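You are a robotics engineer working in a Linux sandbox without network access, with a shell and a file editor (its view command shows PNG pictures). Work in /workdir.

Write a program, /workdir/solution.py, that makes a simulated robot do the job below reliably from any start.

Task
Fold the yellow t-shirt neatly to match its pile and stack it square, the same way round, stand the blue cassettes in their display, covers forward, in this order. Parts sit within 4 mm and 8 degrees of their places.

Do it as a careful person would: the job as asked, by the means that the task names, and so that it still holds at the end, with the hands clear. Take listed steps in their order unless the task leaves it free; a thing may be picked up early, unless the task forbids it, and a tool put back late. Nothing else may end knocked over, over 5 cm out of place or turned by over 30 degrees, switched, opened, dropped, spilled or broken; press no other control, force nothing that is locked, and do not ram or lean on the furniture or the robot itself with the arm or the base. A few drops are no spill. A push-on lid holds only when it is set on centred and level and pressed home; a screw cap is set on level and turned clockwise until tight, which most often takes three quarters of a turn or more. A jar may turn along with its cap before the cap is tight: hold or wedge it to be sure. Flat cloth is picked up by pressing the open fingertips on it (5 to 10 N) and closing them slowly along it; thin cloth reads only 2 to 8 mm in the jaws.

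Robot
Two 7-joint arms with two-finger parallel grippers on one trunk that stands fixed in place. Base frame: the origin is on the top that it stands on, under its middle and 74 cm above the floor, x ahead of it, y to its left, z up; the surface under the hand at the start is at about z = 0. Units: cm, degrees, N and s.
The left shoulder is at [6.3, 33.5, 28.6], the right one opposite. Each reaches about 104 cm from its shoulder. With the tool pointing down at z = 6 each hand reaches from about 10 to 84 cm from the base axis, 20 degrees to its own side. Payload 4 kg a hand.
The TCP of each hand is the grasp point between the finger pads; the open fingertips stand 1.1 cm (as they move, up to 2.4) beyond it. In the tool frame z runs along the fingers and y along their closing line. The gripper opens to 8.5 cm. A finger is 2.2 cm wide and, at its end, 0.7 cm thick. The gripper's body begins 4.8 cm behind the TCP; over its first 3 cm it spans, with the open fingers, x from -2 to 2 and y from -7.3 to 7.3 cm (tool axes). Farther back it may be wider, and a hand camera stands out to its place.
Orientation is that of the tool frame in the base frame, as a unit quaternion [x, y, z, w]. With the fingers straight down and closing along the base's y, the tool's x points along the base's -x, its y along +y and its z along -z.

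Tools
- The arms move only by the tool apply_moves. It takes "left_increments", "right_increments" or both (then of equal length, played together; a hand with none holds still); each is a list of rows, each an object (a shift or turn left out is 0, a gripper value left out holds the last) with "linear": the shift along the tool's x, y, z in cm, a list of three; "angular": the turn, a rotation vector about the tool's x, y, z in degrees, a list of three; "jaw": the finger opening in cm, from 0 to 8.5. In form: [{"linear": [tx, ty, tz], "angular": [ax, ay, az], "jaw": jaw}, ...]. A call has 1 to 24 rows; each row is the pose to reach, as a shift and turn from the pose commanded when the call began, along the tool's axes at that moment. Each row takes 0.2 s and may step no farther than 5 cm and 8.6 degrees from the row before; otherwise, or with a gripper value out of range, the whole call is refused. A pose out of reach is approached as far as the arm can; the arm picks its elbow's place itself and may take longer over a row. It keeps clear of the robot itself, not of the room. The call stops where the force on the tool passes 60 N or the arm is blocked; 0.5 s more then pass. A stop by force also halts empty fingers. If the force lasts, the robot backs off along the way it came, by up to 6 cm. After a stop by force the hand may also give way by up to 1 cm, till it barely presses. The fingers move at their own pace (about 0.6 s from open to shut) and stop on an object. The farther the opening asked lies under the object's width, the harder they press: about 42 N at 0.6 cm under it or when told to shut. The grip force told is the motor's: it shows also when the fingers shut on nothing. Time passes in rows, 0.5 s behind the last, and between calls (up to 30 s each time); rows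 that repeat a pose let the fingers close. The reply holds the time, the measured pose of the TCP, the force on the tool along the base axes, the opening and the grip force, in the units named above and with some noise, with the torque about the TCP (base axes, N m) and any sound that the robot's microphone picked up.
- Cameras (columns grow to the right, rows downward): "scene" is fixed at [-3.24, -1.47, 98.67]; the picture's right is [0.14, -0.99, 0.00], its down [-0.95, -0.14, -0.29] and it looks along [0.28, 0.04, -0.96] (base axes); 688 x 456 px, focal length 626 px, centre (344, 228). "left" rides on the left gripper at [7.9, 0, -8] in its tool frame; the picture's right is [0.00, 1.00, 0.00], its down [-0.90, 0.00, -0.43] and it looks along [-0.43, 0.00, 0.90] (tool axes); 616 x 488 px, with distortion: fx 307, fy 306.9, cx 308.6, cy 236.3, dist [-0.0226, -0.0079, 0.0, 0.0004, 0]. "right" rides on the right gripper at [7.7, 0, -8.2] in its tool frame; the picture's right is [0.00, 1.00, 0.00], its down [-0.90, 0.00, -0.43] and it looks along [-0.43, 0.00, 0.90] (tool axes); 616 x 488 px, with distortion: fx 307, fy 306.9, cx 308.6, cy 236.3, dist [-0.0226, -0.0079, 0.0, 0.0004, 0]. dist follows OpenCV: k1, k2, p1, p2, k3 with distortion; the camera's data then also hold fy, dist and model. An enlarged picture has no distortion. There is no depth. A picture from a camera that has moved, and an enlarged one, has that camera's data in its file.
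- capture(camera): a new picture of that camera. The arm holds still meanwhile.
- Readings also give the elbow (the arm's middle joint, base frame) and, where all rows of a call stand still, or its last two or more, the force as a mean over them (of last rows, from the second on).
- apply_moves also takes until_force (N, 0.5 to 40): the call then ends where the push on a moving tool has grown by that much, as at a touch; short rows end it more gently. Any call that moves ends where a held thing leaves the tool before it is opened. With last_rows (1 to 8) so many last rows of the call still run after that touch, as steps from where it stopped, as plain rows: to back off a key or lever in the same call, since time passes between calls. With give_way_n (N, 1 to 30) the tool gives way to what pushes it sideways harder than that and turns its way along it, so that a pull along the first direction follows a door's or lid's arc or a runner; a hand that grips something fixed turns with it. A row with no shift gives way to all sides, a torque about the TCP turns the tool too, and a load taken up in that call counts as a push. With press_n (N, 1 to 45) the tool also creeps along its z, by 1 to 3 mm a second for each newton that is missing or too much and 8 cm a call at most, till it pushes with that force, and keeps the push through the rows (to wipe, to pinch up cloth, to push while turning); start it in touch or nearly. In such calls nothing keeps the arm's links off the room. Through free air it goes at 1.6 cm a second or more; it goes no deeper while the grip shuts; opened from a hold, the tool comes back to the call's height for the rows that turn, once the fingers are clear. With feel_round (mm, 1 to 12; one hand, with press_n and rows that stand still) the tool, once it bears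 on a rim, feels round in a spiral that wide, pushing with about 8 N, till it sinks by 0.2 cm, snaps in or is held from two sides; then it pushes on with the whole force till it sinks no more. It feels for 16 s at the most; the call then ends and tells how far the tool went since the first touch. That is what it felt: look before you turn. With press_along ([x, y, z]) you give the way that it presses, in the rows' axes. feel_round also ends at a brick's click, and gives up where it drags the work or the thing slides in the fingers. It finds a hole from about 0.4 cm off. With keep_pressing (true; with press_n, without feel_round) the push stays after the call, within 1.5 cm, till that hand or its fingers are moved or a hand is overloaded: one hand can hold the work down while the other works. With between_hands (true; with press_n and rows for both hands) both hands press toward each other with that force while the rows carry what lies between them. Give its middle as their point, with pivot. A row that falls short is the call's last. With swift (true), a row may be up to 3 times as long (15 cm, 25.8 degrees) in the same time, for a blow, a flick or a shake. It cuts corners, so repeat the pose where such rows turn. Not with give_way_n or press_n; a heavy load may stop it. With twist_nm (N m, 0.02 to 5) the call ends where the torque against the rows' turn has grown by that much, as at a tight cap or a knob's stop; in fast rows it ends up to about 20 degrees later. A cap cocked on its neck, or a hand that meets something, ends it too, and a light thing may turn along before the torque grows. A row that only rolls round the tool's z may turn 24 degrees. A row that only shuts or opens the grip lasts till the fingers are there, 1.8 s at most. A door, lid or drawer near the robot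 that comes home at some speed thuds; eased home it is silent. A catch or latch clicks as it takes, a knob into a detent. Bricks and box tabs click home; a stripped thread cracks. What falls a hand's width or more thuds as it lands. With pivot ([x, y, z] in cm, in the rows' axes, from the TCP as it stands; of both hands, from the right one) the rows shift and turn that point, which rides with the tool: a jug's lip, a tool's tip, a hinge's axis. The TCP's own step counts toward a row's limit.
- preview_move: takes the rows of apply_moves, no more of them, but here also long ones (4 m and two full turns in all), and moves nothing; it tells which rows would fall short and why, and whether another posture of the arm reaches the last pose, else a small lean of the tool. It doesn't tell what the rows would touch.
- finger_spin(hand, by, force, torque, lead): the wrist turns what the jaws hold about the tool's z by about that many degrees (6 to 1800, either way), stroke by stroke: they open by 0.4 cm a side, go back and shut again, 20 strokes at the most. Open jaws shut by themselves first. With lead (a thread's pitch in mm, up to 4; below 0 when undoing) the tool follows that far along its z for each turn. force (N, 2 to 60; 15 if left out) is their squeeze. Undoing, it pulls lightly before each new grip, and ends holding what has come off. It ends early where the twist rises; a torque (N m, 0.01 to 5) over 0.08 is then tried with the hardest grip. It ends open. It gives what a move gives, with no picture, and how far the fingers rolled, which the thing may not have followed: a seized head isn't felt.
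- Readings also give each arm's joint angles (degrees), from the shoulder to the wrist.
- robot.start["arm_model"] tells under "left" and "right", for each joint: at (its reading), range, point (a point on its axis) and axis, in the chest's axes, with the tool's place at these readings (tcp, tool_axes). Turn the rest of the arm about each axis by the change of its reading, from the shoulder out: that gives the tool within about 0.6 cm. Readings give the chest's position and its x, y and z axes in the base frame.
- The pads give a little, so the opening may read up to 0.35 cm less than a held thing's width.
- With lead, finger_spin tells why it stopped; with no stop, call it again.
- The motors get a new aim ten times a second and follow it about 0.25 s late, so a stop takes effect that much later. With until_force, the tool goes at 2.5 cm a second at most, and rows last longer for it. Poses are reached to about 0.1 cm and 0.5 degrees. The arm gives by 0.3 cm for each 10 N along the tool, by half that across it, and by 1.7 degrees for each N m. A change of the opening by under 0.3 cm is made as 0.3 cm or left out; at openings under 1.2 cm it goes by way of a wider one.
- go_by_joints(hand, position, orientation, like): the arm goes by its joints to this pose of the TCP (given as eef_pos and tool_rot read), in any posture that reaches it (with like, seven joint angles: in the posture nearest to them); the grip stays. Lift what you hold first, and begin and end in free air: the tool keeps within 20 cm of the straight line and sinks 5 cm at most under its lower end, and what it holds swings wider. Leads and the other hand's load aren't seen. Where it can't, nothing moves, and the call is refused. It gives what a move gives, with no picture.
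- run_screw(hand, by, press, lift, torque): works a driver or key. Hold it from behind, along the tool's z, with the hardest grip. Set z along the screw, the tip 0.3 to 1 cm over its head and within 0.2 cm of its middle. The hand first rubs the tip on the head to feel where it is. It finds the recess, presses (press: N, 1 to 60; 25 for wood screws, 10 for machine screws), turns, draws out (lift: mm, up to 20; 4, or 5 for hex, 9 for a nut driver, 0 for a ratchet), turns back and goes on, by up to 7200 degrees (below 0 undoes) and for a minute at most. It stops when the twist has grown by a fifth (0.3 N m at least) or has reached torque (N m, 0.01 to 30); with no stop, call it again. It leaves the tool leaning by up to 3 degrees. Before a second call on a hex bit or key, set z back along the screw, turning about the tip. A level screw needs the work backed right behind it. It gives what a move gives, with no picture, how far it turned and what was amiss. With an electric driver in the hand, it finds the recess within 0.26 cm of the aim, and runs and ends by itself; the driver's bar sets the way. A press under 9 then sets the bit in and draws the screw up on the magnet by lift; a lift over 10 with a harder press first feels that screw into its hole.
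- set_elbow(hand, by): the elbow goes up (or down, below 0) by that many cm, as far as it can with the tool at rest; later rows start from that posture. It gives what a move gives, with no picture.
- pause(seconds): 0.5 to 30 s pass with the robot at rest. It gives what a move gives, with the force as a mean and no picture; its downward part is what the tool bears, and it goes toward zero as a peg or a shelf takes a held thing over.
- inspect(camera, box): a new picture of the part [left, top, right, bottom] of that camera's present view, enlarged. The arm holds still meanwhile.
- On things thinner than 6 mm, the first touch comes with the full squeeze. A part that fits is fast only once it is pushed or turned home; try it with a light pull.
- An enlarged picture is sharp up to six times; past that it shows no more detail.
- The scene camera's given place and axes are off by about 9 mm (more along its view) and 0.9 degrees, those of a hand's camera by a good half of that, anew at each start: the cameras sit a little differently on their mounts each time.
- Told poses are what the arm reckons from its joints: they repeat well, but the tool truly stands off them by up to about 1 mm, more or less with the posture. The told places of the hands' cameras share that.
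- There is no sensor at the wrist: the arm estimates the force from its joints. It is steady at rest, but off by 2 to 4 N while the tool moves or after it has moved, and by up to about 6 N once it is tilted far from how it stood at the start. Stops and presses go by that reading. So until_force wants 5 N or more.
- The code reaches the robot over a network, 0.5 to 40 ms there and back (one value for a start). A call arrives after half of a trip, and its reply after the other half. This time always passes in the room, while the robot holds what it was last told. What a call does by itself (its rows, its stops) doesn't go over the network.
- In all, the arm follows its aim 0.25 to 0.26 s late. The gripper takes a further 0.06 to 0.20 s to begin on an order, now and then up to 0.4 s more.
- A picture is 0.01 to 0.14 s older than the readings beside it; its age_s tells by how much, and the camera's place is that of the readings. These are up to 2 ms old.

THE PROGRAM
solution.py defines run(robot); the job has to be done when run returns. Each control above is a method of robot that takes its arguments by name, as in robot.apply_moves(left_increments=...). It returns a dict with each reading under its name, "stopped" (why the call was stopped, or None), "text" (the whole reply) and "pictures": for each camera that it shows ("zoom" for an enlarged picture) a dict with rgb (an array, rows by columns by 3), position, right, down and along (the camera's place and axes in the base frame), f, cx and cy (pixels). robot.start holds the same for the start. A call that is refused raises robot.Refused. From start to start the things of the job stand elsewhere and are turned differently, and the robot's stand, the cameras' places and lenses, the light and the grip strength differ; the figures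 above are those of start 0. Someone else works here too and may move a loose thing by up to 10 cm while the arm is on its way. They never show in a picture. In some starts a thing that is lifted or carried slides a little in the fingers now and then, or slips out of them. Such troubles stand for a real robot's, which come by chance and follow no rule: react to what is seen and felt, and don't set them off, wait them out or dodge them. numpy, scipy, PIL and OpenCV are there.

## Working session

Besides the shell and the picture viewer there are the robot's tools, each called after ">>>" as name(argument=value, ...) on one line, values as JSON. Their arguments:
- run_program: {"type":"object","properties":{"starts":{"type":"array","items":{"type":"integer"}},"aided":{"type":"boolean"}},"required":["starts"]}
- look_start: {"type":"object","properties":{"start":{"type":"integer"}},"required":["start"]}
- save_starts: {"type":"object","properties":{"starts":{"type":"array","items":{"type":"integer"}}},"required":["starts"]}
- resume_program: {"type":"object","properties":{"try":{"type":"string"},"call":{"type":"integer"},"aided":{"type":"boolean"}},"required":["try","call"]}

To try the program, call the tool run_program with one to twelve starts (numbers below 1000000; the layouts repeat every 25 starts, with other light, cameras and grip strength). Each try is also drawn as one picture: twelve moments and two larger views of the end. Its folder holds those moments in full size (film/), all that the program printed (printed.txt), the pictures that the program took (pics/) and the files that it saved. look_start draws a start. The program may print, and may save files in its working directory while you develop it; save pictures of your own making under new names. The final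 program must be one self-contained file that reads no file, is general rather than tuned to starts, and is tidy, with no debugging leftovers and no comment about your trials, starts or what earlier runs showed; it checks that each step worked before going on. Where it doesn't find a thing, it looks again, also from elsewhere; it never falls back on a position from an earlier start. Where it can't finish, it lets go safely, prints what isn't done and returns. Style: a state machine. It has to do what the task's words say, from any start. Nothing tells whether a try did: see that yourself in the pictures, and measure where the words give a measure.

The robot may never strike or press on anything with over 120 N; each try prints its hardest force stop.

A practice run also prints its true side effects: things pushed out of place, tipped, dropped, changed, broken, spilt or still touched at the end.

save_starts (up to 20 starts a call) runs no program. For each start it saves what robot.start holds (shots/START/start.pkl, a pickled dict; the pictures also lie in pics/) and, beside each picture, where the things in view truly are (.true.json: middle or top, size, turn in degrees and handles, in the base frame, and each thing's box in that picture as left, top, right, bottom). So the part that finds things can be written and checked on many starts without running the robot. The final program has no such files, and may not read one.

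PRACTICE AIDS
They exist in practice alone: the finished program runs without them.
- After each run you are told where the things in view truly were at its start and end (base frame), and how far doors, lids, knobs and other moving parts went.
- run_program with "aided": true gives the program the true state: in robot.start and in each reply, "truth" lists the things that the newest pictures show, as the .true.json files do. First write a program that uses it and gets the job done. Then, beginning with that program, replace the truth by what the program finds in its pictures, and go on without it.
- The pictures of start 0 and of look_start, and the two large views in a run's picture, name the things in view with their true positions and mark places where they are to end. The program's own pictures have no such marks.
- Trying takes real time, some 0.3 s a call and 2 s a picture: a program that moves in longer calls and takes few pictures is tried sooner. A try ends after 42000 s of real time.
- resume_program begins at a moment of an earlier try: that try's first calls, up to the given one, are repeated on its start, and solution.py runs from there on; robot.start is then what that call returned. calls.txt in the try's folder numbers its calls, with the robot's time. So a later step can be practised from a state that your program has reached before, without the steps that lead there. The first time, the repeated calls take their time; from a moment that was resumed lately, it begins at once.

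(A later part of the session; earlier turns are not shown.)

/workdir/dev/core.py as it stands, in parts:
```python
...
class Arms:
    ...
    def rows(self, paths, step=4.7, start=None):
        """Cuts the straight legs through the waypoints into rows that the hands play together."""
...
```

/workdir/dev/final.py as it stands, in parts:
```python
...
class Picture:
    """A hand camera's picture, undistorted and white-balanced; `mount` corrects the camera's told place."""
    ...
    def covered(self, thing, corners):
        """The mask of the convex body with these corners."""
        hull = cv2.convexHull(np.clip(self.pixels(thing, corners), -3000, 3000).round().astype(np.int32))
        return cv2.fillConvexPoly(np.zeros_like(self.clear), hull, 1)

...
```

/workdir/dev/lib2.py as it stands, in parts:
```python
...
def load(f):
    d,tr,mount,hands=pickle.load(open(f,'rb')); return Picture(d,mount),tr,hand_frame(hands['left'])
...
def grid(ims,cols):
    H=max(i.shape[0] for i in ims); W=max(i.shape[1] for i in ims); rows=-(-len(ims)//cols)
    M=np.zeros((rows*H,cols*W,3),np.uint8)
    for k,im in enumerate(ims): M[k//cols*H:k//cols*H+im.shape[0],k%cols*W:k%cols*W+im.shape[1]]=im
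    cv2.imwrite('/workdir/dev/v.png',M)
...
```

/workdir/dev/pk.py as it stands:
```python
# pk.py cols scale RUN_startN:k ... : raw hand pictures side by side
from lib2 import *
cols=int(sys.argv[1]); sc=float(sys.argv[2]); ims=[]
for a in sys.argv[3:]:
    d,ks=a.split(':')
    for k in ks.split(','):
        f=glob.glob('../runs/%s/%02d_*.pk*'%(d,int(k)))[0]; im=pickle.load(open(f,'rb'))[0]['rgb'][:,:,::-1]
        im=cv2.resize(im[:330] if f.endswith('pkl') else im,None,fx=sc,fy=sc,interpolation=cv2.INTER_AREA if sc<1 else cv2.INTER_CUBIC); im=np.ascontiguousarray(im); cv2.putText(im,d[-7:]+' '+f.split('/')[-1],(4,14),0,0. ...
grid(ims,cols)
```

```bash
cd /workdir/dev; cat job1.py
```

```text
    # ---- handling cloth

    def holds_cloth(self, hand):
        return LAYERS[1] < self.arms.width(hand) < 2.2

    def half_span(self):
        return norm(self.arms.at["left"][:2] - self.arms.at["right"][:2]) / 2

    def check_hold(self, hands):
        if not all(self.holds_cloth(hand) for hand in hands):
            raise Trouble("a hand does not hold the cloth")

    def pinch(self, goals, opening=4, layers=1):
        """Presses the open fingertips on the cloth and shuts them along it. A hand that catches too few layers
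        tries again, wider. Returns how deep a pleat the fingers have gathered."""
        goals = {hand: leaned(hand, goal, unit(goal[3]))[0] for hand, goal in goals.items()}
        ways = {}
        for hand, goal in goals.items():
            risen, lead = up(self.arms.at[hand], max(0, 18 - self.arms.at[hand][2])), 0.7 if hand == "left" else 0.15
            ways[hand] = [risen, risen + (up(goal, 17) - risen) * np.repeat([lead, 0.7], 3), up(goal, 17), up(goal, hover(opening))]
        self.move(ways, jaw=opening)
        short = list(goals)
        for jaw, force in ((opening, 7), (opening + 0.8, 9.5), (opening + 1.4, 6)):
            if jaw > opening:
                self.arms.play({hand: [(up(goals[hand], hover(jaw)), jaw)] * 4 for hand in short})
            jaws = [None] * 7 + list(np.arange(jaw - 1.1, 0.5, -1.05)) + [0, 0]
            self.arms.play({hand: [(self.arms.at[hand], width) for width in jaws] for hand in short}, press_n=force)
            if layers > 1:
                self.arms.play({hand: [(up(goals[hand], 1.2), 0)] * 2 for hand in short})
            note('layers', layers, jaw, [self.arms.width(hand) for hand in goals])
            short = [hand for hand in short if not LAYERS[layers] < self.arms.width(hand) < 2.2]
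            if not short:
                break
        self.check_hold(goals)
        return jaw / 2

    def carry(self, *stops, **options):
        self.move(paths(*stops), **options)
        self.check_hold(stops[0])

    def tauten(self, stop):
        """Draws the hands apart till the cloth is taut, at most to that stop. Returns the half span."""
        taut = not self.arms.go(paths(stop), 0.3, until_force=5)
        self.check_hold(HANDS)
        note('span', 2 * self.half_span(), taut)
        return self.half_span() - 0.7 * taut

    def lay(self, *stops, step=3.6, onward=(0, 0)):
        """Trails the cloth along the stops and lets go at the last one.
        The open fingers go `onward` as they rise, which brushes the pinched edge flat."""
        rows = self.arms.rows(paths(*stops), step)
        ends = {hand: row[-1][0] for hand, row in rows.items()}
        brushed = {hand: end + [*onward, 1.5, 0, 0, 0] for hand, end in ends.items()}
        away = self.arms.rows({hand: [stop, up(stop, 6)] for hand, stop in brushed.items()}, [1.8, 3.5], ends)
        if not self.arms.play({hand: rows[hand] + [(end, None), (end, 2.5)] + away[hand] for hand, end in ends.items()}):
            raise Trouble(self.arms.reading["stopped"] or "a hand fell short of its goal")

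    def withdraw(self):
        """Takes the right hand out of the view, while the left one rises."""
        left, right = (self.arms.at[hand] for hand in HANDS)
        self.arms.go({"left": [up(left, max(0, 22 - left[2])), pose(0.5 * (left[:2] + (34, 24)), max(left[2], 34), left[3] / 2)],
                      "right": [up(right, max(0, 20 - right[2])), WAITING]}, jaw=4)

    def trailing(self, hand, end):
        """The stops at which one hand lets the shirt hang free, and then trails it out with its lowest corner last."""
        at = self.arms.at[hand]
        return [{hand: stop} for stop in (up(at, max(0, 40 - at[2])), pose((46, 33), 56, -20), pose(end[:2], end[2], -35))]

    def lay_out(self, hand):
        """Lays the shirt that hangs from one hand out on the table."""
        self.ends, self.diagonal, self.survey = [], False, self.survey_shirt
        self.lay(*self.trailing(hand, (21, 5, 4)))
        self.ends = [self.arms.at[hand][:2]]

    def see_shirt(self, extent=TABLE_MAP):
        """Maps the shirt on the table, from as many views as that takes."""
        pictures, cloth = [], None
        pile = [(x, y, z) for x in (-1.5, self.pile.length + 1.5) for y in (-11, 11) for z in (0, PILE_TOP + 0.5)]
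        for view in SHIRT_VIEWS:
            picture = self.look(*view)
            picture.clear &= 1 - picture.covered(self.pile.frame, pile)
            pictures.append(picture)
            cloth = see_cloth(pictures, *extent)
            if cloth and cloth.whole:
                break
        if cloth is None:
            raise Trouble("the t-shirt is not to be seen")
        self.pictures, self.cloth = pictures, cloth
        return cloth

    def see_pile(self, height):
        """Maps the pile from straight above its middle."""
        for place in ([] if self.pile is None else [on(self.pile.frame, self.pile.length / 2, 0)]) + PILE_VIEWS:
            for _ in range(3):
                cloth = see_cloth([self.look((*place, height), 48, 0)], (*place, height), (20, 18))
                if cloth is None:
                    break
                middle = (cloth.outline.min(axis=0) + cloth.outline.max(axis=0)) / 2
                if cloth.whole and norm(middle - place) < 4 and find_packet(cloth):
                    return cloth
                place = middle
        raise Trouble("the pile is not to be seen")

    def let_go(self):
        """After a trouble: takes each hand to its own side, lays down what is still held, and looks again."""
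        self.recovery, at = self.let_fall, self.arms.at
        holding = [hand for hand in HANDS if self.holds_cloth(hand) and at[hand][2] > 4]
        holding = holding[:1] if at["right"][1] > 25 else holding[-1:]
        self.arms.play({hand: [(at[hand], None if hand in holding else 4)] * 2 for hand in HANDS})
        self.arms.go({hand: [up(at[hand], np.clip(20 - at[hand][2], 0, 10)), (HOLDING if hand in holding else ASIDE)[hand]]
                      for hand in HANDS})
        for hand in holding:
            self.lay_out(hand)
        self.recovery = self.let_go
        return self.survey

    def let_fall(self):
        """When the shirt cannot be laid out: opens both hands where they are, and starts from a fresh posture."""
        self.recovery = self.let_go
        self.arms.play({hand: [(self.arms.at[hand], 4)] * 2 for hand in HANDS})
        self.square_up()
        return self.survey_shirt

    # ---- the t-shirt

    def survey_pile(self):
        self.pile = find_packet(self.see_pile(PILE_TOP - 1.5))
        note('pile', difference(np.eye(4), self.pile.frame)[[0, 1, 5]], np.array(self.pile[1:]))
        return self.survey_shirt

    def survey_shirt(self):
        """Sees how far the shirt is spread, and picks the step that takes it further."""
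        self.survey = self.survey_shirt
        self.withdraw()
        cloth = self.see_shirt()
        self.panel = body = fit_panel(cloth, heading(SPREAD[:2, 0]), 21)
        note('body', difference(np.eye(4), body.frame)[[0, 1, 5]], np.array(body[1:]), area(within(body.frame, cloth.printed, 18, 37, 10)))
        if (abs(body.width - BODY_WIDTH) < 2 and body.flaw < 1.5 and body.length > BODY_LENGTH - 2.5
                and (abs(difference(SPREAD, body.frame)) < [5, 7, 1, 1, 1, 20]).all()):
            self.face = area(within(body.frame, cloth.printed, 18, 37, 10)) > 20
            if self.face:
                return self.fold_first_side
        else:
            self.panel = find_hem(cloth, self.ends)
            self.face = self.panel and face_up(cloth, self.panel.frame)
        if self.panel and self.spreadings < 3:
            note('panel', self.face, difference(np.eye(4), self.panel.frame)[[0, 1, 5]], self.panel.width)
            if self.hem_grips(self.face):
                return self.spread_shirt
            if self.hem_grips(not self.face):
                return self.turn_shirt
        return self.open_shirt

    def open_shirt(self):
        """Takes the shirt by two far corners. The cuffs are the corners of the heap that lie farthest apart. Failing that,
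        any corner and the one that hangs lowest from it span a diagonal; and when the shirt has hung from that,
        the cuffs are the corner that hung lowest and the end farther from it."""
        cloth, fresh = see_cloth(self.pictures, *WORK_AREA), not self.visits["stretch_shirt"]
        if cloth is None:
            raise Trouble("the t-shirt is out of reach")
        first = min(far_pair(cloth), key=lambda corner: corner.place[1]) if fresh else lowest_corner(cloth, self.ends)
        ends, diagonal = self.ends, self.diagonal
        self.ends, self.diagonal, self.by_cuffs, self.spreadings = [], False, fresh or diagonal, 0
        note('open', fresh, diagonal, first.place, ends)
        cam = nearest_turn(first.outward, -20 if first.place[1] > 0 else 90, 180)
        grips = {"right": pose(first.place - 1.7 * unit(first.outward), 0, cam)}
        if diagonal:
            end = max(ends, key=lambda place: norm(place - first.place))
            second = min(some_corners(cloth), key=lambda corner: norm(corner.place - end) + 0.03 * corner.angle)
        else:
            self.reach(ASIDE["left"])
            self.pinch(grips)
            drag = [{"right": pose(first.place, 4, cam)}, {"right": pose((38, 0), 9, -50)}]
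            self.carry(*(drag if fresh else self.trailing("right", (18, 0, 28))), step=3.5)
            second, grips = lowest_corner(self.see_shirt(WORK_AREA), [self.arms.at["right"][:2]]), {}
        note('second', second.place)
        self.pinch(grips | {"left": pose(second.place - 1.7 * unit(second.outward), 0, -22)})
        return self.stretch_shirt

    def stretch_shirt(self):
        """Stretches the shirt between the hands and lays it down: by its cuffs so that it bares its hem,
        by a diagonal so that both ends stay on the table."""
        middle, line = np.array([30, 5]), 165
        self.carry({"left": up(self.arms.at["left"], 12), "right": pose((42, 0), 14, -35)},
                   both(middle, line, np.clip(self.half_span() + 2, 14, 20), 32))
        half = self.tauten(both(middle, line, 24.3, 32))
        if self.by_cuffs:
            way = [(middle + far * unit(73), span, z) for far, span, z in ((8, half, 25), (18, half - 1.5, 16), (26, 19, 8), (30, 16, 2.5))]
        else:
            way = [((31, 13), 20, 25), ((33, 22), 17, 16), ((34, 29.5), 14.5, 8), ((34, 34.5), 13, 2.5)]
        stops = [both(place, line, min(half, span), z) for place, span, z in way]
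        self.lay(*stops)
        self.ends, self.diagonal = [stop[:2] for stop in stops[-1].values()], not self.by_cuffs and half > 19
        return self.survey_shirt

    def hem_grips(self, face):
        """The middle, line and half span of the grips on the hem of a shirt with that face on top, such that spreading
        it brings the print on top; None if they are out of reach."""
        hem, half = self.panel.frame, self.panel.width / 2 - 0.8
        line = nearest_turn(heading(hem[:2, 0]) + (90 if face else -90), 80)
        places = np.array([on(hem, 0.8, y) for y in np.linspace(-half, half, 60)])
        places = places[(places[:, 0] < LAST_X) & (np.linalg.norm(places - SHOULDER["left"][:2], axis=1) > 8)]
        if len(places) < 50 or not -35 < line < 195 or places[:, 1].min() < -7 or hem[1, 3] > 25:
            return None
        middle, half = places.mean(axis=0), norm(places[-1] - places[0]) / 2
        return (middle, line, half) if norm(middle - half * unit(line) - SHOULDER["left"][:2]) > 18 else None

    def lift_hem(self, face):
        """Lifts the shirt by the corners of its hem and draws the hem straight. Returns its line and half span."""
        middle, line, half = self.hem_grips(face)
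        self.ends, self.diagonal = [], False
        self.pinch(face_to_face(middle, line, half, 0))
        middle, slack = np.clip(on(self.panel.frame, 6, 0), (22, 10), (48, 24)), (BODY_WIDTH - 1 - self.panel.width) / 2
        self.carry(face_to_face(middle, line, half, 22))
        return line, self.tauten(face_to_face(middle, line, half + min(slack, 1.2), 22)) if slack > 0.4 else half

    def turn_shirt(self):
        """Lays the shirt across the table, where either hand reaches either corner of its hem."""
        (line, half), across = self.lift_hem(not self.face), 170
        self.carry(face_to_face((36, 20), (line + across) / 2, half, 40), face_to_face((36, 31), across - 5, half, 41))
        self.lay(*(face_to_face(place, across, half - slack, z, (0, -lean))
                   for place, slack, z, lean in (((35, 29), 0, 29, 0), ((32.5, 10), 0, 5, 15), ((32, 5), 0.5, 0.8, 22))),
                 onward=(0, -2))
        return self.survey_shirt

    def spread_shirt(self):
        """Drags the shirt in over the table's edge by its hem, with the print on top."""
        self.spreadings += 1
        (line, half), square = self.lift_hem(self.face), heading(SPREAD[:2, 1])
        self.carry(face_to_face((39, 17), 0.65 * line + 0.35 * square, half, 38),
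                   face_to_face((45, 19), 0.3 * line + 0.7 * square, half, 42),
                   *(face_to_face((x, 18), 92, half, z) for x, z in ((55, 40), (58, 22))))
        self.lay(*(face_to_face(on(SPREAD, way, 0), square, half - slack, z, (-lean, 0))
                   for way, slack, z, lean in ((36, 0, 6, 0), (12, 0, 3, 0), (2, 0, 2, 22), (0, 0.5, 0.8, 26))),
                 onward=-3 * SPREAD[:2, 0])
        return self.survey_shirt

    def fold_first_side(self):
        """Lifts the shirt along the line of its right fold, and drags it in over the table's edge with that side under.
        The pleat at the shoulder settles farther out than the one at the hem, so it is pinched farther in."""
        body = self.panel.frame
        shoulder = min(38.6, (LAST_X - 1 - on(body, 0, -7.1)[0]) / body[0, 0])
        fold, half = fold_line(on(body, 2.6, -8.3), on(body, shoulder, -7.1))
        line, y = heading(fold[:2, 0]) + 180, STRIP[1, 3] - 2.6 - half
        self.pinch(face_to_face(on(fold, 0, 0), line, half, 0), 5, 2)
        self.carry(face_to_face(on(fold, 0, 7), line, half, 14), face_to_face(on(fold, 3, 14), line - 5, half, 30),
                   face_to_face((48, y), 125, half, 31), face_to_face((57, y), 90, half, 29), face_to_face((57, y), 90, half, 19))
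        self.lay(*(face_to_face((x, y), 90, half - slack, z, (-lean, 0))
                   for x, slack, z, lean in ((46, 0, 16, 0), (38, 0, 11, 0), (27.3, 0, 4, 20), (23.3, 0.3, 0.8, 28))),
                 onward=(-3, 0))
        return self.survey_strip

    def survey_strip(self):
        """Measures the shirt after a fold along its length, and picks the next fold if this one is sound."""
        self.survey = self.survey_strip
        self.withdraw()
        cloth = self.see_shirt()
        strip = fit_panel(cloth, heading(STRIP[:2, 0]), 20)
        narrow = strip.width < FOLDED_WIDTH + 3
        self.panel = strip = fit_panel(cloth, heading(STRIP[:2, 0]), 39) if narrow else strip
        right, left = np.percentile(local(strip.frame, cloth.outline)[:, 1], (0, 100)) * [-1, 1] - strip.width / 2
        note('strip', difference(np.eye(4), strip.frame)[[0, 1, 5]], np.array([*strip[1:], right, left]),
             np.median(local(strip.frame, cloth.printed), axis=0), sides(cloth, strip.frame, [3, 12, 22, 32, 38]).round(1).tolist())
        if (max(strip.flaw, right, left * narrow) > 2.5 or abs(strip.length - BODY_LENGTH) > 3
                or not FOLDED_WIDTH - 2.5 < strip.width < BODY_WIDTH - 4):
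            return self.open_shirt
        return self.stack_shirt if narrow else self.fold_second_side

    def fold_second_side(self):
        """Lifts the shirt along the line of its left fold, measured from the first, and lays it back with that side under."""
        strip = self.panel.frame
        hem, shoulder = (np.median(sides(self.cloth, strip, np.arange(5) + begin)[0]) for begin in (3, 33))
        fold, half = fold_line(on(strip, 2.6, hem + FOLDED_WIDTH), on(strip, 39, shoulder + FOLDED_WIDTH - 1.3))
        line, outward = heading(fold[:2, 0]) + 180, fold[:2, 1]
        self.pinch(face_to_face(on(fold, 0, 0), line, half, 0), 5, 2)
        self.lay(*(face_to_face(on(fold, 0, way), line, half - slack, z, lean * outward) for way, slack, z, lean in (
            (-4, 0, 7, 0), (-13, 0, 14, 0), (-17, 0, 14.5, 0), (-12, 0, 11.5, 0), (-5, 0, 5, 20), (0.3, 0.3, 1, 28))),
            step=3, onward=3 * outward)
        return self.survey_strip

    def stack_shirt(self):
        """Lifts the strip across its middle, so that it doubles, and lays it on the pile with the collar on top."""
        self.pile = find_packet(self.see_pile(PILE_TOP - 1.5))
        cross = self.panel.frame @ frame([self.panel.length - FOLDED_LENGTH, 0, 0])
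        half, cams, inward = max(6.4, self.panel.width / 2 - 2), (-180, -180), (0, 22)
        line, pile = nearest_turn(heading(cross[:2, 0]) - 90, 180), self.pile.frame
        across, away = nearest_turn(heading(pile[:2, 0]) - 90, 90), -pile[:2, 0]
        pleat = self.pinch(both(on(cross, 0, 0), line, half, 0, cams, inward=(0, 17)), 7, 4)
        self.carry(both(on(cross, 0, 0), line, half, 14, cams, inward=(0, 17)),
                   both(on(cross, -6, 0), line - 5, half, 30, cams, inward=(0, 17)),
                   both((28, 42), (line + across) / 2, half, 31, cams, (-12, 0), (0, 18)),
                   both(on(pile, 24.5, 0), across, half, 29, cams, -27 * away, inward))
        self.survey = self.survey_stack
        right_wrist = on(pile, pleat, half + WRIST_TO_TIP * math.sin(math.radians(inward[1])))
        tilt = np.clip(math.degrees((right_wrist[0] - SHOULDER["left"][0] - ARM_ROOM) / WRIST_TO_TIP), 0, 30)
        self.lay(*(both(on(pile, way, 0), across, half, PILE_TOP + z, cams, lean * away, inward) for way, z, lean in (
            (24, FOLDED_LENGTH + 1.2 - pleat, -27), (pleat + 11.2, 11.5, tilt / 3 - 13), (pleat + 3.2, 4.4, tilt - 10),
            (pleat + 0.4, 1.7, tilt))), step=3, onward=(pleat + 1) * away)
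        return self.survey_stack

    def survey_stack(self):
        """Checks that the stack keeps to the outline that the pile had, with the print in the middle."""
        self.withdraw()
        cloth = self.see_pile(PILE_TOP + 0.8)
        middle = self.pile.frame @ frame([self.pile.length / 2, 0, 0])
        beyond = abs(local(middle, cloth.outline)).max(axis=0) - np.array([self.pile.length, self.pile.width]) / 2
        along, across = np.median(local(middle, cloth.printed), axis=0)
        note('stack', np.percentile(local(middle, cloth.outline), (0, 100), axis=0).T.ravel(), beyond, along, across)
        if beyond.max() > 2.7 or along > -4 or abs(across) > 2.5:
            return self.unstack_shirt
        self.undone.pop(0)
        self.square_up()
        self.recovery = self.put_down
        return self.survey_cassettes

    def unstack_shirt(self):
        """Takes the shirt off the pile again, by its shoulder."""
        self.square_up()
        self.pinch({"left": pose(on(self.pile.frame, self.pile.length - 6, 5), PILE_TOP + 1.5, 0)})
        self.lay_out("left")
        return self.survey_shirt
```

```bash
cd /workdir/dev; python3 pk.py 3 0.8 024_start72:1,2,3,7,8,9; head -40 ../runs/024_start72/log.txt | cut -c1-200; sed -n 1,40p job2.py >/dev/null
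```

```text
STATE prepare
  . t 18.9 real 47 l [30.0, -12.6, 28.6, -89.8, 0.0, -8.4] w8.51 e[17, 21, 67]  
  pic 01_prepare
  . t 20.4 real 52 l [29.9, 2.4, 28.6, -89.8, 0.0, -8.3] w8.51 e[11, 31, 70]  
  pic 02_prepare
  . t 22.4 real 58 l [30.0, -27.7, 28.6, -89.8, 0.0, -7.9] w8.51 e[20, 7, 58]  
  pic 03_prepare
  . t 24.8 real 67 l [14.1, -12.8, 28.7, -89.9, -0.1, -8.2] w8.51 e[11, 23, 69]  
  pic 04_prepare
  . t 26.9 real 74 l [44.1, -12.6, 28.6, -89.8, -0.1, -8.2] w8.51 e[25, 17, 63]  
  pic 05_prepare
  . t 28.9 real 84 l [37.0, 16.4, 28.5, -89.8, 0.1, -8.5] w8.51 e[9, 33, 71]  
  pic 06_prepare
STATE survey_pile
  . t 31.6 real 95 l [22.4, 55.0, 40.0, 0.1, 8.0, -0.5] w8.51 e[-2, 31, 70]  
  pic 07_survey_pile
  . t 33.5 real 102 l [33.4, 55.1, 40.0, 0.0, 7.9, -0.2] w8.51 e[6, 34, 71]  
  pic 08_survey_pile
  . t 35.9 real 110 l [11.6, 55.0, 40.0, 0.2, 8.0, -0.2] w8.51 e[-8, 28, 68]  
  pic 09_survey_pile
  . t 38.0 real 119 l [22.5, 42.1, 40.1, 0.3, 6.1, -1.5] w8.51 e[-8, 27, 68]  
  pic 10_survey_pile
TROUBLE the pile is not to be seen 
STATE let_go
  . t 39.3 real 124 l [22.5, 42.1, 40.0, 0.2, 6.3, -1.0] w4.03 e[-8, 27, 68] r [40.0, -52.0, 28.0, -30.1, -0.2, 0.2] w4.03 e[13, -38, 70]  
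  . t 40.8 real 129 l [25.8, 56.1, 35.8, 0.1, -0.1, -0.2] w4.03 e[5, 33, 71] r [40.0, -52.0, 28.1, -30.1, 0.3, 0.1] w4.03 e[13, -38, 70]  
STATE survey_pile
  . t 42.2 real 133 l [22.4, 55.1, 40.0, 0.1, 8.0, -0.2] w8.51 e[-1, 30, 70]  
  pic 11_survey_pile
  . t 43.5 real 139 l [33.5, 55.1, 39.9, 0.0, 7.8, -0.2] w8.51 e[6, 34, 71]  
  pic 12_survey_pile
  . t 45.9 real 148 l [11.5, 55.1, 40.0, 0.0, 7.9, -0.2] w8.51 e[-5, 26, 69]  
  pic 13_survey_pile
  . t 48.0 real 157 l [22.5, 42.1, 40.1, 0.2, 6.0, -1.0] w8.51 e[-7, 25, 68]  
  pic 14_survey_pile
TROUBLE the pile is not to be seen 
STATE let_go
  . t 49.3 real 164 l [22.5, 42.1, 40.0, 0.2, 6.1, -1.0] w3.96 e[-7, 25, 68] r [40.0, -52.0, 28.1, -30.1, 0.3, 0.1] w4.03 e[13, -38, 70]  
  . t 50.8 real 170 l [25.8, 56.2, 35.8, 0.2, -0.2, -0.6] w3.96 e[5, 33, 71] r [40.0, -52.0, 28.1, -30.1, 0.3, 0.1] w4.03 e[13, -38, 70]  
STATE survey_pile
```

View /workdir/dev/v.png

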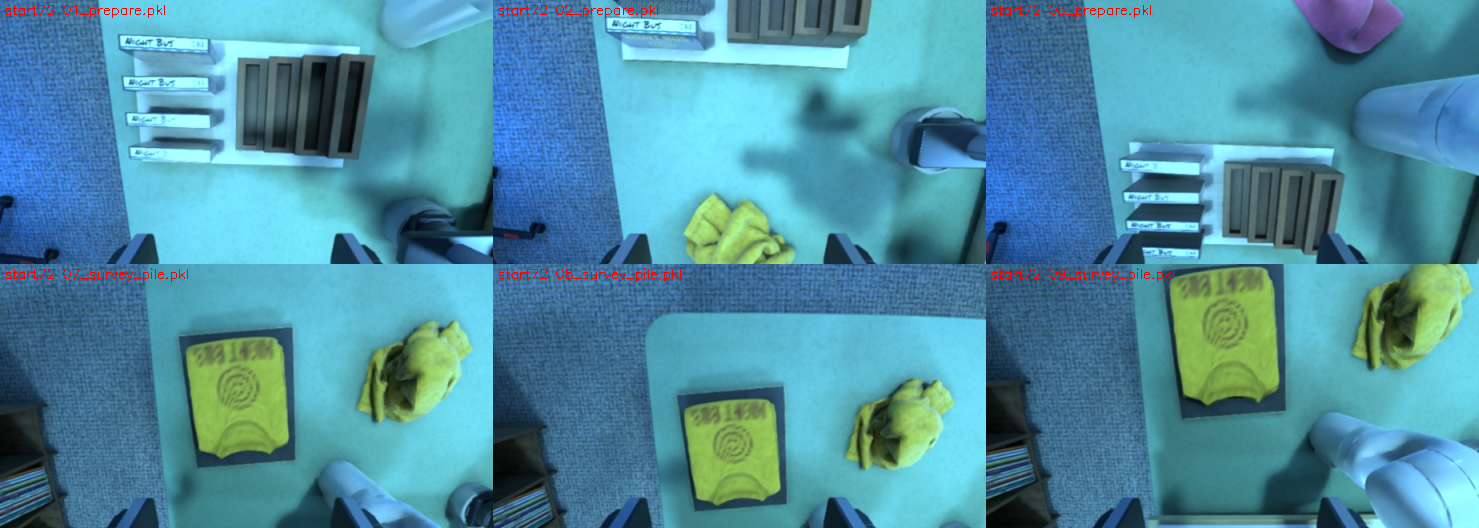

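>>> save_starts(starts=[100,101,102,103,104,105,106,107,108,109,110,111,112,113,114,115,116,117,118,119])

```text
shots/100: start.pkl, pics/000_scene.true.json, pics/000_right.true.json, pics/000_left.true.json
shots/101: start.pkl, pics/000_scene.true.json, pics/000_right.true.json, pics/000_left.true.json
shots/102: start.pkl, pics/000_scene.true.json, pics/000_right.true.json, pics/000_left.true.json
shots/103: start.pkl, pics/000_scene.true.json, pics/000_right.true.json, pics/000_left.true.json
shots/104: start.pkl, pics/000_scene.true.json, pics/000_right.true.json, pics/000_left.true.json
shots/105: start.pkl, pics/000_scene.true.json, pics/000_right.true.json, pics/000_left.true.json
shots/106: start.pkl, pics/000_scene.true.json, pics/000_right.true.json, pics/000_left.true.json
shots/107: start.pkl, pics/000_scene.true.json, pics/000_right.true.json, pics/000_left.true.json
shots/108: start.pkl, pics/000_scene.true.json, pics/000_right.true.json, pics/000_left.true.json
shots/109: start.pkl, pics/000_scene.true.json, pics/000_right.true.json, pics/000_left.true.json
shots/110: start.pkl, pics/000_scene.true.json, pics/000_right.true.json, pics/000_left.true.json
shots/111: start.pkl, pics/000_scene.true.json, pics/000_right.true.json, pics/000_left.true.json
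shots/112: start.pkl, pics/000_scene.true.json, pics/000_right.true.json, pics/000_left.true.json
shots/113: start.pkl, pics/000_scene.true.json, pics/000_right.true.json, pics/000_left.true.json
shots/114: start.pkl, pics/000_scene.true.json, pics/000_right.true.json, pics/000_left.true.json
shots/115: start.pkl, pics/000_scene.true.json, pics/000_right.true.json, pics/000_left.true.json
shots/116: start.pkl, pics/000_scene.true.json, pics/000_right.true.json, pics/000_left.true.json
shots/117: start.pkl, pics/000_scene.true.json, pics/000_right.true.json, pics/000_left.true.json
shots/118: start.pkl, pics/000_scene.true.json, pics/000_right.true.json, pics/000_left.true.json
shots/119: start.pkl, pics/000_scene.true.json, pics/000_right.true.json, pics/000_left.true.json
```

```bash
cd /workdir/dev; cat job2.py
```

```text
    # ---- the cassettes

    def see_stand(self, picture):
        """Follows the stand in this picture, with the cassettes in it. False if it is not where it was."""
        clear = picture.clear
        for k in self.filled:
            place = self.stand @ seat(k)
            faces = picture.covered(place, CASSETTE_CORNERS) > picture.covered(place, CASSETTE_CORNERS[1::2] * [1.1, 1.5, 1])
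            picture.clear = picture.clear & ~faces
        empty = [line for line in stand_lines(self.filled) if line in stand_lines([])]
        stand, met = fit(picture, edge_samples(empty or stand_lines(self.filled)), self.stand,
                         [0.5, 0.5, 0.02, 0, 0, 1], (5, 3, 2, 2))
        picture.clear = clear
        note('stand', round(met, 2), difference(self.stand, stand))
        if met > 0.7:
            self.stand = levelled(stand)
        return met > 0.7

    def locate_stand(self):
        """Looks for the stand, first where it was. Returns the picture that shows it."""
        for x, y in [on(self.stand, 3, 0)] + STAND_VIEWS:
            picture = self.look((x, y, 8), 32, -90)
            if self.see_stand(picture):
                return picture
            for filled in [self.filled] + [list(range(count)) for count in range(5)]:
                stand = find_stand(picture, filled)
                if stand is not None:
                    self.stand = levelled(stand)
                    return picture
        raise Trouble("the display is not to be seen")

    def survey_cassettes(self):
        """Sees which pockets are filled and where the other cassettes are, and picks the next one."""
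        picture = self.locate_stand()
        places = [self.stand @ seat(k) for k in range(len(POCKETS))]
        labels = [search(picture, LABEL_LINES, [up_by @ place for up_by in (np.eye(4), frame([0, 0, POCKET_DEPTH]))],
                         (0.5, 0.7), 0.1)[0] for place in places]
        self.filled = [k for k, (score, _) in enumerate(labels) if score > 0.65]
        self.seated &= set(self.filled)
        loose = [facing(picture, labels[k][1]) for k in self.filled if k not in self.seated]
        if len(self.filled) == len(POCKETS) and not loose:
            self.undone.pop()
            return None
        covered = [k for k in range(len(POCKETS)) if k not in self.filled and not pocket_empty(picture, self.stand, k)]
        self.pictures = []
        for view in [None] + STAND_VIEWS:
            if not loose:
                picture = picture if view is None else self.look((*view, 8), 32, -90)
                self.pictures.append(picture)
                loose = [cassette for cassette in find_spines(picture, [places[k] for k in self.filled])
                         if gap(self.stand, cassette[:2, 3]).any() and sum(norm(cassette[:2, 3] - place) < 1 for place in self.missed) < 2]
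        note('survey', self.filled, [difference(np.eye(4), c)[[0, 1, 2, 5]] for c in loose])
        if covered and len(self.filled) + len(loose) < len(POCKETS):
            self.place = np.mean([places[k][:2, 3] for k in covered], axis=0)
            return self.drag_cassette
        if not loose:
            return self.seek_fallen
        self.cassette = max(loose, key=lambda c: c[1, 3] + 20 * min(
            [4] + [norm(c[:3, 3] - other[:3, 3]) for other in loose if other is not c]))
        return self.take_cassette

    def top(self):
        """The height of the highest thing in the stand."""
        return max([POCKETS[-1][1]] + [seat(k)[2, 3] + CASSETTE_HALF[2] for k in self.filled])

    def take_cassette(self):
        """Grips the cassette by its faces from above, once a close look shows it still there."""
        for _ in range(4):
            self.travel(back(spine_grip(self.cassette), GRIP_DEPTH + 3.5), self.top() + 3, jaw=3.4)
            cassette = near_spine(self.arms.picture(self.mount), self.cassette, (1.5, 1.2, 1.0), (np.eye(4), TURNED))
            if cassette is None:
                self.missed.append(self.cassette[:2, 3])
                raise Trouble("the cassette is no longer there")
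            moved, self.cassette = abs(difference(self.cassette, cassette)), cassette
            if (moved < [0.7, 0.5, 1.5, 5, 5, 3]).all():
                break
        else:
            raise Trouble("the cassette's place is unclear")
        for k in self.filled:
            if stands_in(self.stand @ seat(k), cassette):
                self.seated.add(k)
                return self.survey_cassettes
        self.filled = [k for k in self.filled if norm(difference(self.stand @ seat(k), cassette)[:2]) > 1.5]
        self.reach(back(spine_grip(cassette), GRIP_DEPTH + 1), jaw=2.6)
        if self.touch(spine_grip(cassette), 8):
            self.reach(back(self.at(), 5))
            self.blocked += 1
            self.place = cassette[:2, 3]
            return self.drag_cassette if self.blocked % 2 == 0 and gap(self.stand, self.place).any() else self.survey_cassettes
        if abs(self.jaw(1.2) - 2 * CASSETTE_HALF[1]) > 0.3:
            raise Trouble("the fingers did not shut on the cassette")
        self.held = in_jaws(np.linalg.inv(self.hand()) @ cassette)
        return self.insert_cassette

    def see_held(self):
        """Measures how the cassette sits in the fingers. Returns the picture, with the cassette masked."""
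        picture, hand = self.arms.picture(self.mount), self.hand()
        cassette = near_spine(picture, hand @ in_jaws(self.held) @ frame([0, 0, -0.5]), (1.8, 0.4, 1.25))
        if cassette is None or self.arms.width("left") < 1.4:
            raise Trouble("the cassette is not rightly in the fingers")
        self.held = np.linalg.inv(hand) @ cassette
        note('held', difference(np.eye(4), self.held))
        picture.clear = picture.clear & (1 - picture.covered(cassette, CASSETTE_CORNERS * [1.03, 1.15, 1]))
        return picture

    def carrying(self, cassette):
        """The hand pose that brings the held cassette to this frame."""
        return frame_pose(cassette @ np.linalg.inv(self.held), LEFT_AZIMUTH)

    def insert_cassette(self):
        """Carries the cassette to the first empty pocket, sights both there, and works it in till it stands."""
        if self.held[0, 0] < 0:
            return self.put_down
        pocket = min(set(range(len(POCKETS))) - set(self.filled))
        for side in (-1) ** np.arange(pocket, pocket + 3):
            clearance = self.top() + 2.2 + CASSETTE_HALF[2] - seat(pocket)[2, 3]
            beside = self.carrying(self.stand @ frame([-4.2 if pocket < 2 else 4.2, 0, clearance]) @ seat(pocket))
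            self.travel(beside, beside[2])
            picture = self.see_held()
            if not self.see_stand(picture) or not pocket_empty(picture, self.stand, pocket):
                raise Trouble("the empty pocket is not where it was")
            place = self.stand @ seat(pocket)
            self.travel(up(self.carrying(place), POCKET_DEPTH + 1.2), beside[2])
            self.see_held()
            way = [self.carrying(place @ step) for step in entry(side)]
            self.reach(way[0])
            if self.arms.play({"left": [(step, None) for step in way[1:]]}, until_force=16):
                self.touch(up(way[-1], -1.1), step=0.4)
            self.see_held()
            note('down', difference(place, self.hand() @ self.held))
            if stands_in(place, self.hand() @ self.held):
                self.filled.append(pocket)
                self.seated.add(pocket)
                self.release()
                return self.survey_cassettes
        raise Trouble("the cassette does not go into its pocket")

    def release(self):
        self.held = None
        self.jaw(np.clip(self.arms.width(self.worker) + 1.1, 2.8, 8.5))
        self.reach(back(self.at(), 5))

    def put_down(self):
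        """Sets down a cassette that is still held, an upright one on the bare table to be gripped anew."""
        holding = self.arms.width(self.worker) > 1.4 and self.arms.reading[self.worker + "_finger_force"] > 5
        if holding and self.held is not None:
            self.travel(self.carrying(frame([*next(self.free_spots), CASSETTE_HALF[2] + 2.5])), self.top() + 7)
        if holding:
            self.touch(up(self.at(), -self.at()[2]))
        self.release()
        return self.survey_cassettes

    # ---- fallen cassettes

    def without_stand(self, pictures):
        for picture in pictures:
            tops = [(seat(k) @ [*corner, 1])[:3] for k in self.filled for corner in CASSETTE_CORNERS]
            picture.clear &= 1 - picture.covered(self.stand, np.array(STAND_CORNERS + tops) * 1.04)
        return pictures

    def seek_fallen(self):
        self.place = dark_patch(self.without_stand(self.pictures), *FALL_AREA, 0.17)
        note('patch', self.place)
        if self.place is None:
            raise Trouble("a cassette is not to be seen")
        return self.survey_fallen

    def survey_fallen(self):
        """Sees from several sides how a fallen cassette lies, and picks the step that brings it nearer to standing."""
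        pictures = self.without_stand([self.look((*self.place, 3), 30, cam, slant) for cam, slant in FALLEN_VIEWS])
        self.fallen = find_fallen(pictures, self.place)
        if self.fallen is None:
            self.place = dark_patch(pictures, (*self.place, 2), (6, 6), 0.3)
            return self.survey_cassettes if self.place is None else self.drag_cassette
        box, half = self.fallen
        self.place = box[:2, 3]
        if half == ON_EDGE and face_shade(pictures, box, half, (0, 0, 1)) > LABEL_SHADE:
            self.cassette = box
            return self.take_cassette
        off = abs(difference(TIPPING, box))
        return self.tip_fallen if off[:2].max() < 6 and off[5] < 15 else self.fetch_fallen

    def shift_fallen(self, grip, goal, height):
        """Takes the fallen cassette with the hand at `grip` in its frame, and sets it down at the goal.
        False if the fingers do not get round it."""
        box, half = self.fallen
        start, end = (frame_pose(place @ grip, azimuth(self.worker, place[:2, 3])) for place in (box, goal))
        self.travel(back(start, 4.5), self.top() + 3, jaw=min(8.5, 2 * half[1] + 2))
        short = self.touch(start, 8) and norm(self.at()[:3] - start[:3]) + 0.01
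        if 0 < short < 1:
            self.reach(back(self.at(), 0.7))
        if short >= 1 or abs(self.jaw(2 * half[1] - 0.5) - 2 * half[1]) > 0.35:
            self.release()
            return False
        self.travel(up(end, 1.5), height)
        if not self.touch(up(end, -1.5)):
            raise Trouble("the cassette does not meet the table")
        self.release()
        self.place = goal[:2, 3]
        return True

    def fetch_fallen(self):
        """Brings the cassette to the bare table as it lies, with the hand that reaches all round the display."""
        box, half = self.fallen
        grips = [frame([0, 0, half[2] - 2.3], yaw) for yaw in (0, 180)]
        grips = [grip for grip in grips if all(gap(self.stand, box @ grip @ [*point, 1]).any() for point in HAND_OUTLINE)]
        grip = max(grips, key=lambda grip: (box @ grip)[0, 0], default=None)
        self.use("right")
        if grip is not None and self.shift_fallen(grip, TIPPING @ frame([0, 0, half[2]]), self.top() + 2 * half[2]):
            return self.survey_fallen
        return self.drag_cassette

    def tip_fallen(self):
        """Tips the cassette by a quarter turn: onto its end with the spine toward the hand, or from there upright."""
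        half = self.fallen.half
        grip = frame([half[0] - 2.6, 0, max(half[2] - 2.6, -0.4)], 180, -45)
        tipped = self.shift_fallen(grip, TIPPING @ frame([0, 0, half[0]], 0 if half == ON_EDGE else 90, -90), 12)
        self.cassette = TIPPING @ frame([0, 0, CASSETTE_HALF[2]], -90)
        return self.take_cassette if tipped and half == ON_END else self.survey_fallen

    def drag_cassette(self):
        """Draws a cassette that cannot be gripped off the stand, or away from it or from its neighbours,
        with the fingertips on top of it."""
        way = gap(self.stand, self.place)
        way = 4.5 * way / norm(way) if 0 < norm(way) < 8 else (4.5 if way.any() else 9) * unit(90)
        self.use("right")
        self.travel(pose(self.place, 16, nearest_turn(heading(way), 15)), 17, jaw=0)
        if self.touch(up(self.at(), -14.4)):
            self.arms.go({"right": [self.at() + [*way, 0, 0, 0, 0]]}, 0.6, press_n=7)
            self.place = self.place + way
        return self.survey_fallen

    def clear_hands(self):
        """Opens both hands and takes them up and away from the things."""
        for hand, rest in (("right", ASIDE["right"]), ("left", pose((34, 10), 30, -30))):
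            at = self.arms.at[hand]
            self.arms.go({hand: [up(at, max(0, 22 - at[2])), rest]}, jaw=4)


def run(robot):
    Job(robot).run()
```

>>> save_starts(starts=[120,121,122,123,124,125,126,127,128,129,130,131,132,133,134,135,136,137,138,139])

```text
shots/120: start.pkl, pics/000_scene.true.json, pics/000_right.true.json, pics/000_left.true.json
shots/121: start.pkl, pics/000_scene.true.json, pics/000_right.true.json, pics/000_left.true.json
shots/122: start.pkl, pics/000_scene.true.json, pics/000_right.true.json, pics/000_left.true.json
shots/123: start.pkl, pics/000_scene.true.json, pics/000_right.true.json, pics/000_left.true.json
shots/124: start.pkl, pics/000_scene.true.json, pics/000_right.true.json, pics/000_left.true.json
shots/125: start.pkl, pics/000_scene.true.json, pics/000_right.true.json, pics/000_left.true.json
shots/126: start.pkl, pics/000_scene.true.json, pics/000_right.true.json, pics/000_left.true.json
shots/127: start.pkl, pics/000_scene.true.json, pics/000_right.true.json, pics/000_left.true.json
shots/128: start.pkl, pics/000_scene.true.json, pics/000_right.true.json, pics/000_left.true.json
shots/129: start.pkl, pics/000_scene.true.json, pics/000_right.true.json, pics/000_left.true.json
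shots/130: start.pkl, pics/000_scene.true.json, pics/000_right.true.json, pics/000_left.true.json
shots/131: start.pkl, pics/000_scene.true.json, pics/000_right.true.json, pics/000_left.true.json
shots/132: start.pkl, pics/000_scene.true.json, pics/000_right.true.json, pics/000_left.true.json
shots/133: start.pkl, pics/000_scene.true.json, pics/000_right.true.json, pics/000_left.true.json
shots/134: start.pkl, pics/000_scene.true.json, pics/000_right.true.json, pics/000_left.true.json
shots/135: start.pkl, pics/000_scene.true.json, pics/000_right.true.json, pics/000_left.true.json
shots/136: start.pkl, pics/000_scene.true.json, pics/000_right.true.json, pics/000_left.true.json
shots/137: start.pkl, pics/000_scene.true.json, pics/000_right.true.json, pics/000_left.true.json
shots/138: start.pkl, pics/000_scene.true.json, pics/000_right.true.json, pics/000_left.true.json
shots/139: start.pkl, pics/000_scene.true.json, pics/000_right.true.json, pics/000_left.true.json
```

>>> save_starts(starts=[140,141,142,143,144,145,146,147,148,149,150,151,152,153,154,155,156,157,158,159])

```text
shots/140: start.pkl, pics/000_scene.true.json, pics/000_right.true.json, pics/000_left.true.json
shots/141: start.pkl, pics/000_scene.true.json, pics/000_right.true.json, pics/000_left.true.json
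shots/142: start.pkl, pics/000_scene.true.json, pics/000_right.true.json, pics/000_left.true.json
shots/143: start.pkl, pics/000_scene.true.json, pics/000_right.true.json, pics/000_left.true.json
shots/144: start.pkl, pics/000_scene.true.json, pics/000_right.true.json, pics/000_left.true.json
shots/145: start.pkl, pics/000_scene.true.json, pics/000_right.true.json, pics/000_left.true.json
shots/146: start.pkl, pics/000_scene.true.json, pics/000_right.true.json, pics/000_left.true.json
shots/147: start.pkl, pics/000_scene.true.json, pics/000_right.true.json, pics/000_left.true.json
shots/148: start.pkl, pics/000_scene.true.json, pics/000_right.true.json, pics/000_left.true.json
shots/149: start.pkl, pics/000_scene.true.json, pics/000_right.true.json, pics/000_left.true.json
shots/150: start.pkl, pics/000_scene.true.json, pics/000_right.true.json, pics/000_left.true.json
shots/151: start.pkl, pics/000_scene.true.json, pics/000_right.true.json, pics/000_left.true.json
shots/152: start.pkl, pics/000_scene.true.json, pics/000_right.true.json, pics/000_left.true.json
shots/153: start.pkl, pics/000_scene.true.json, pics/000_right.true.json, pics/000_left.true.json
shots/154: start.pkl, pics/000_scene.true.json, pics/000_right.true.json, pics/000_left.true.json
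shots/155: start.pkl, pics/000_scene.true.json, pics/000_right.true.json, pics/000_left.true.json
shots/156: start.pkl, pics/000_scene.true.json, pics/000_right.true.json, pics/000_left.true.json
shots/157: start.pkl, pics/000_scene.true.json, pics/000_right.true.json, pics/000_left.true.json
shots/158: start.pkl, pics/000_scene.true.json, pics/000_right.true.json, pics/000_left.true.json
shots/159: start.pkl, pics/000_scene.true.json, pics/000_right.true.json, pics/000_left.true.json
```

>>> save_starts(starts=[160,161,162,163,164,165,166,167,168,169,170,171,172,173,174,175,176,177,178,72])

```text
shots/160: start.pkl, pics/000_scene.true.json, pics/000_right.true.json, pics/000_left.true.json
shots/161: start.pkl, pics/000_scene.true.json, pics/000_right.true.json, pics/000_left.true.json
shots/162: start.pkl, pics/000_scene.true.json, pics/000_right.true.json, pics/000_left.true.json
shots/163: start.pkl, pics/000_scene.true.json, pics/000_right.true.json, pics/000_left.true.json
shots/164: start.pkl, pics/000_scene.true.json, pics/000_right.true.json, pics/000_left.true.json
shots/165: start.pkl, pics/000_scene.true.json, pics/000_right.true.json, pics/000_left.true.json
shots/166: start.pkl, pics/000_scene.true.json, pics/000_right.true.json, pics/000_left.true.json
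shots/167: start.pkl, pics/000_scene.true.json, pics/000_right.true.json, pics/000_left.true.json
shots/168: start.pkl, pics/000_scene.true.json, pics/000_right.true.json, pics/000_left.true.json
shots/169: start.pkl, pics/000_scene.true.json, pics/000_right.true.json, pics/000_left.true.json
shots/170: start.pkl, pics/000_scene.true.json, pics/000_right.true.json, pics/000_left.true.json
shots/171: start.pkl, pics/000_scene.true.json, pics/000_right.true.json, pics/000_left.true.json
shots/172: start.pkl, pics/000_scene.true.json, pics/000_right.true.json, pics/000_left.true.json
shots/173: start.pkl, pics/000_scene.true.json, pics/000_right.true.json, pics/000_left.true.json
shots/174: start.pkl, pics/000_scene.true.json, pics/000_right.true.json, pics/000_left.true.json
shots/175: start.pkl, pics/000_scene.true.json, pics/000_right.true.json, pics/000_left.true.json
shots/176: start.pkl, pics/000_scene.true.json, pics/000_right.true.json, pics/000_left.true.json
shots/177: start.pkl, pics/000_scene.true.json, pics/000_right.true.json, pics/000_left.true.json
shots/178: start.pkl, pics/000_scene.true.json, pics/000_right.true.json, pics/000_left.true.json
shots/72: start.pkl, pics/000_scene.true.json, pics/000_right.true.json, pics/000_left.true.json
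```

```bash
cd /workdir/dev; cat > t44.py <<'E'
from lib2 import *
import os
ims=[];rows=[]
for s in sorted(int(d) for d in os.listdir('../shots')):
    st=pickle.load(open(f'../shots/{s}/start.pkl','rb')); d=st['pictures']['left']
    p=Picture(d,np.eye(4))
    r,g,b=cv2.split(np.log(cv2.GaussianBlur(p.rgb,(0,0),0.8).astype(np.float32)+8))
    m=(p.covered(np.eye(4),[(x,y,0) for x in (10,48) for y in (-45,45)])&p.clear)>0
    H,xe,ye=np.histogram2d((r-g)[m],(g-b)[m],bins=[np.arange(-1.2,0.8,0.02),np.arange(-0.8,1.2,0.02)])
    H=cv2.GaussianBlur(H,(0,0),1.5); i,j=np.unravel_index(H.argmax(),H.shape)
    rows.append((s,xe[i]+.01,ye[j]+.01,np.median(g[m]),m.mean(),np.median((r-g)[m]),np.median((g-b)[m])))
    im=cv2.resize(d['rgb'][:300,:,::-1],None,fx=0.3,fy=0.3,interpolation=cv2.INTER_AREA); im=np.ascontiguousarray(im); cv2.putText(im,str(s),(2,12),0,0.45,(0,0,255)); ims.append(im)
R=np.array(rows); print(R[np.argsort(R[:,2])][list(range(14))+list(range(-8,0))]); print(np.percentile(R,(0,5,50,95,100),axis=0))
grid(ims,10)
E
python3 t44.py
```

```text
[[ 72.    -0.65  -0.11   5.3    0.31  -0.65  -0.11]
 [123.    -0.15   0.07   4.98   0.19  -0.16   0.05]
 [116.    -0.15   0.09   4.98   0.31  -0.13   0.09]
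 [ 28.    -0.17   0.09   4.92   0.2   -0.16   0.09]
 [136.    -0.19   0.09   5.     0.2   -0.19   0.07]
 [109.    -0.19   0.11   5.08   0.19  -0.19   0.1 ]
 [  4.    -0.17   0.11   4.93   0.2   -0.16   0.1 ]
 [111.    -0.11   0.11   4.83   0.2   -0.1    0.1 ]
 [124.    -0.13   0.11   4.86   0.19  -0.14   0.1 ]
 [ 19.    -0.17   0.11   5.05   0.2   -0.17   0.1 ]
 [153.    -0.15   0.11   4.9    0.19  -0.15   0.09]
 [ 21.    -0.09   0.13   5.15   0.31  -0.08   0.13]
 [ 23.    -0.13   0.13   4.77   0.31  -0.12   0.12]
 [  0.    -0.21   0.13   5.11   0.32  -0.2    0.11]
 [ 24.    -0.11   0.21   4.87   0.31  -0.1    0.2 ]
 [ 25.    -0.09   0.21   4.86   0.41  -0.08   0.2 ]
 [ 10.    -0.09   0.21   4.94   0.31  -0.08   0.21]
 [151.    -0.13   0.21   4.85   0.31  -0.11   0.21]
 [137.    -0.07   0.21   4.88   0.31  -0.06   0.2 ]
 [138.    -0.05   0.21   4.8    0.31  -0.04   0.19]
 [176.    -0.05   0.21   5.09   0.31  -0.03   0.2 ]
 [145.    -0.05   0.23   4.74   0.31  -0.03   0.22]]
[[  0.    -0.65  -0.11   4.61   0.19  -0.65  -0.11]
 [  5.45  -0.17   0.11   4.77   0.19  -0.17   0.09]
 [123.5   -0.11   0.15   4.95   0.31  -0.1    0.15]
 [172.55  -0.05   0.21   5.13   0.41  -0.04   0.2 ]
 [178.    -0.01   0.23   5.3    0.44   0.01   0.22]]
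```

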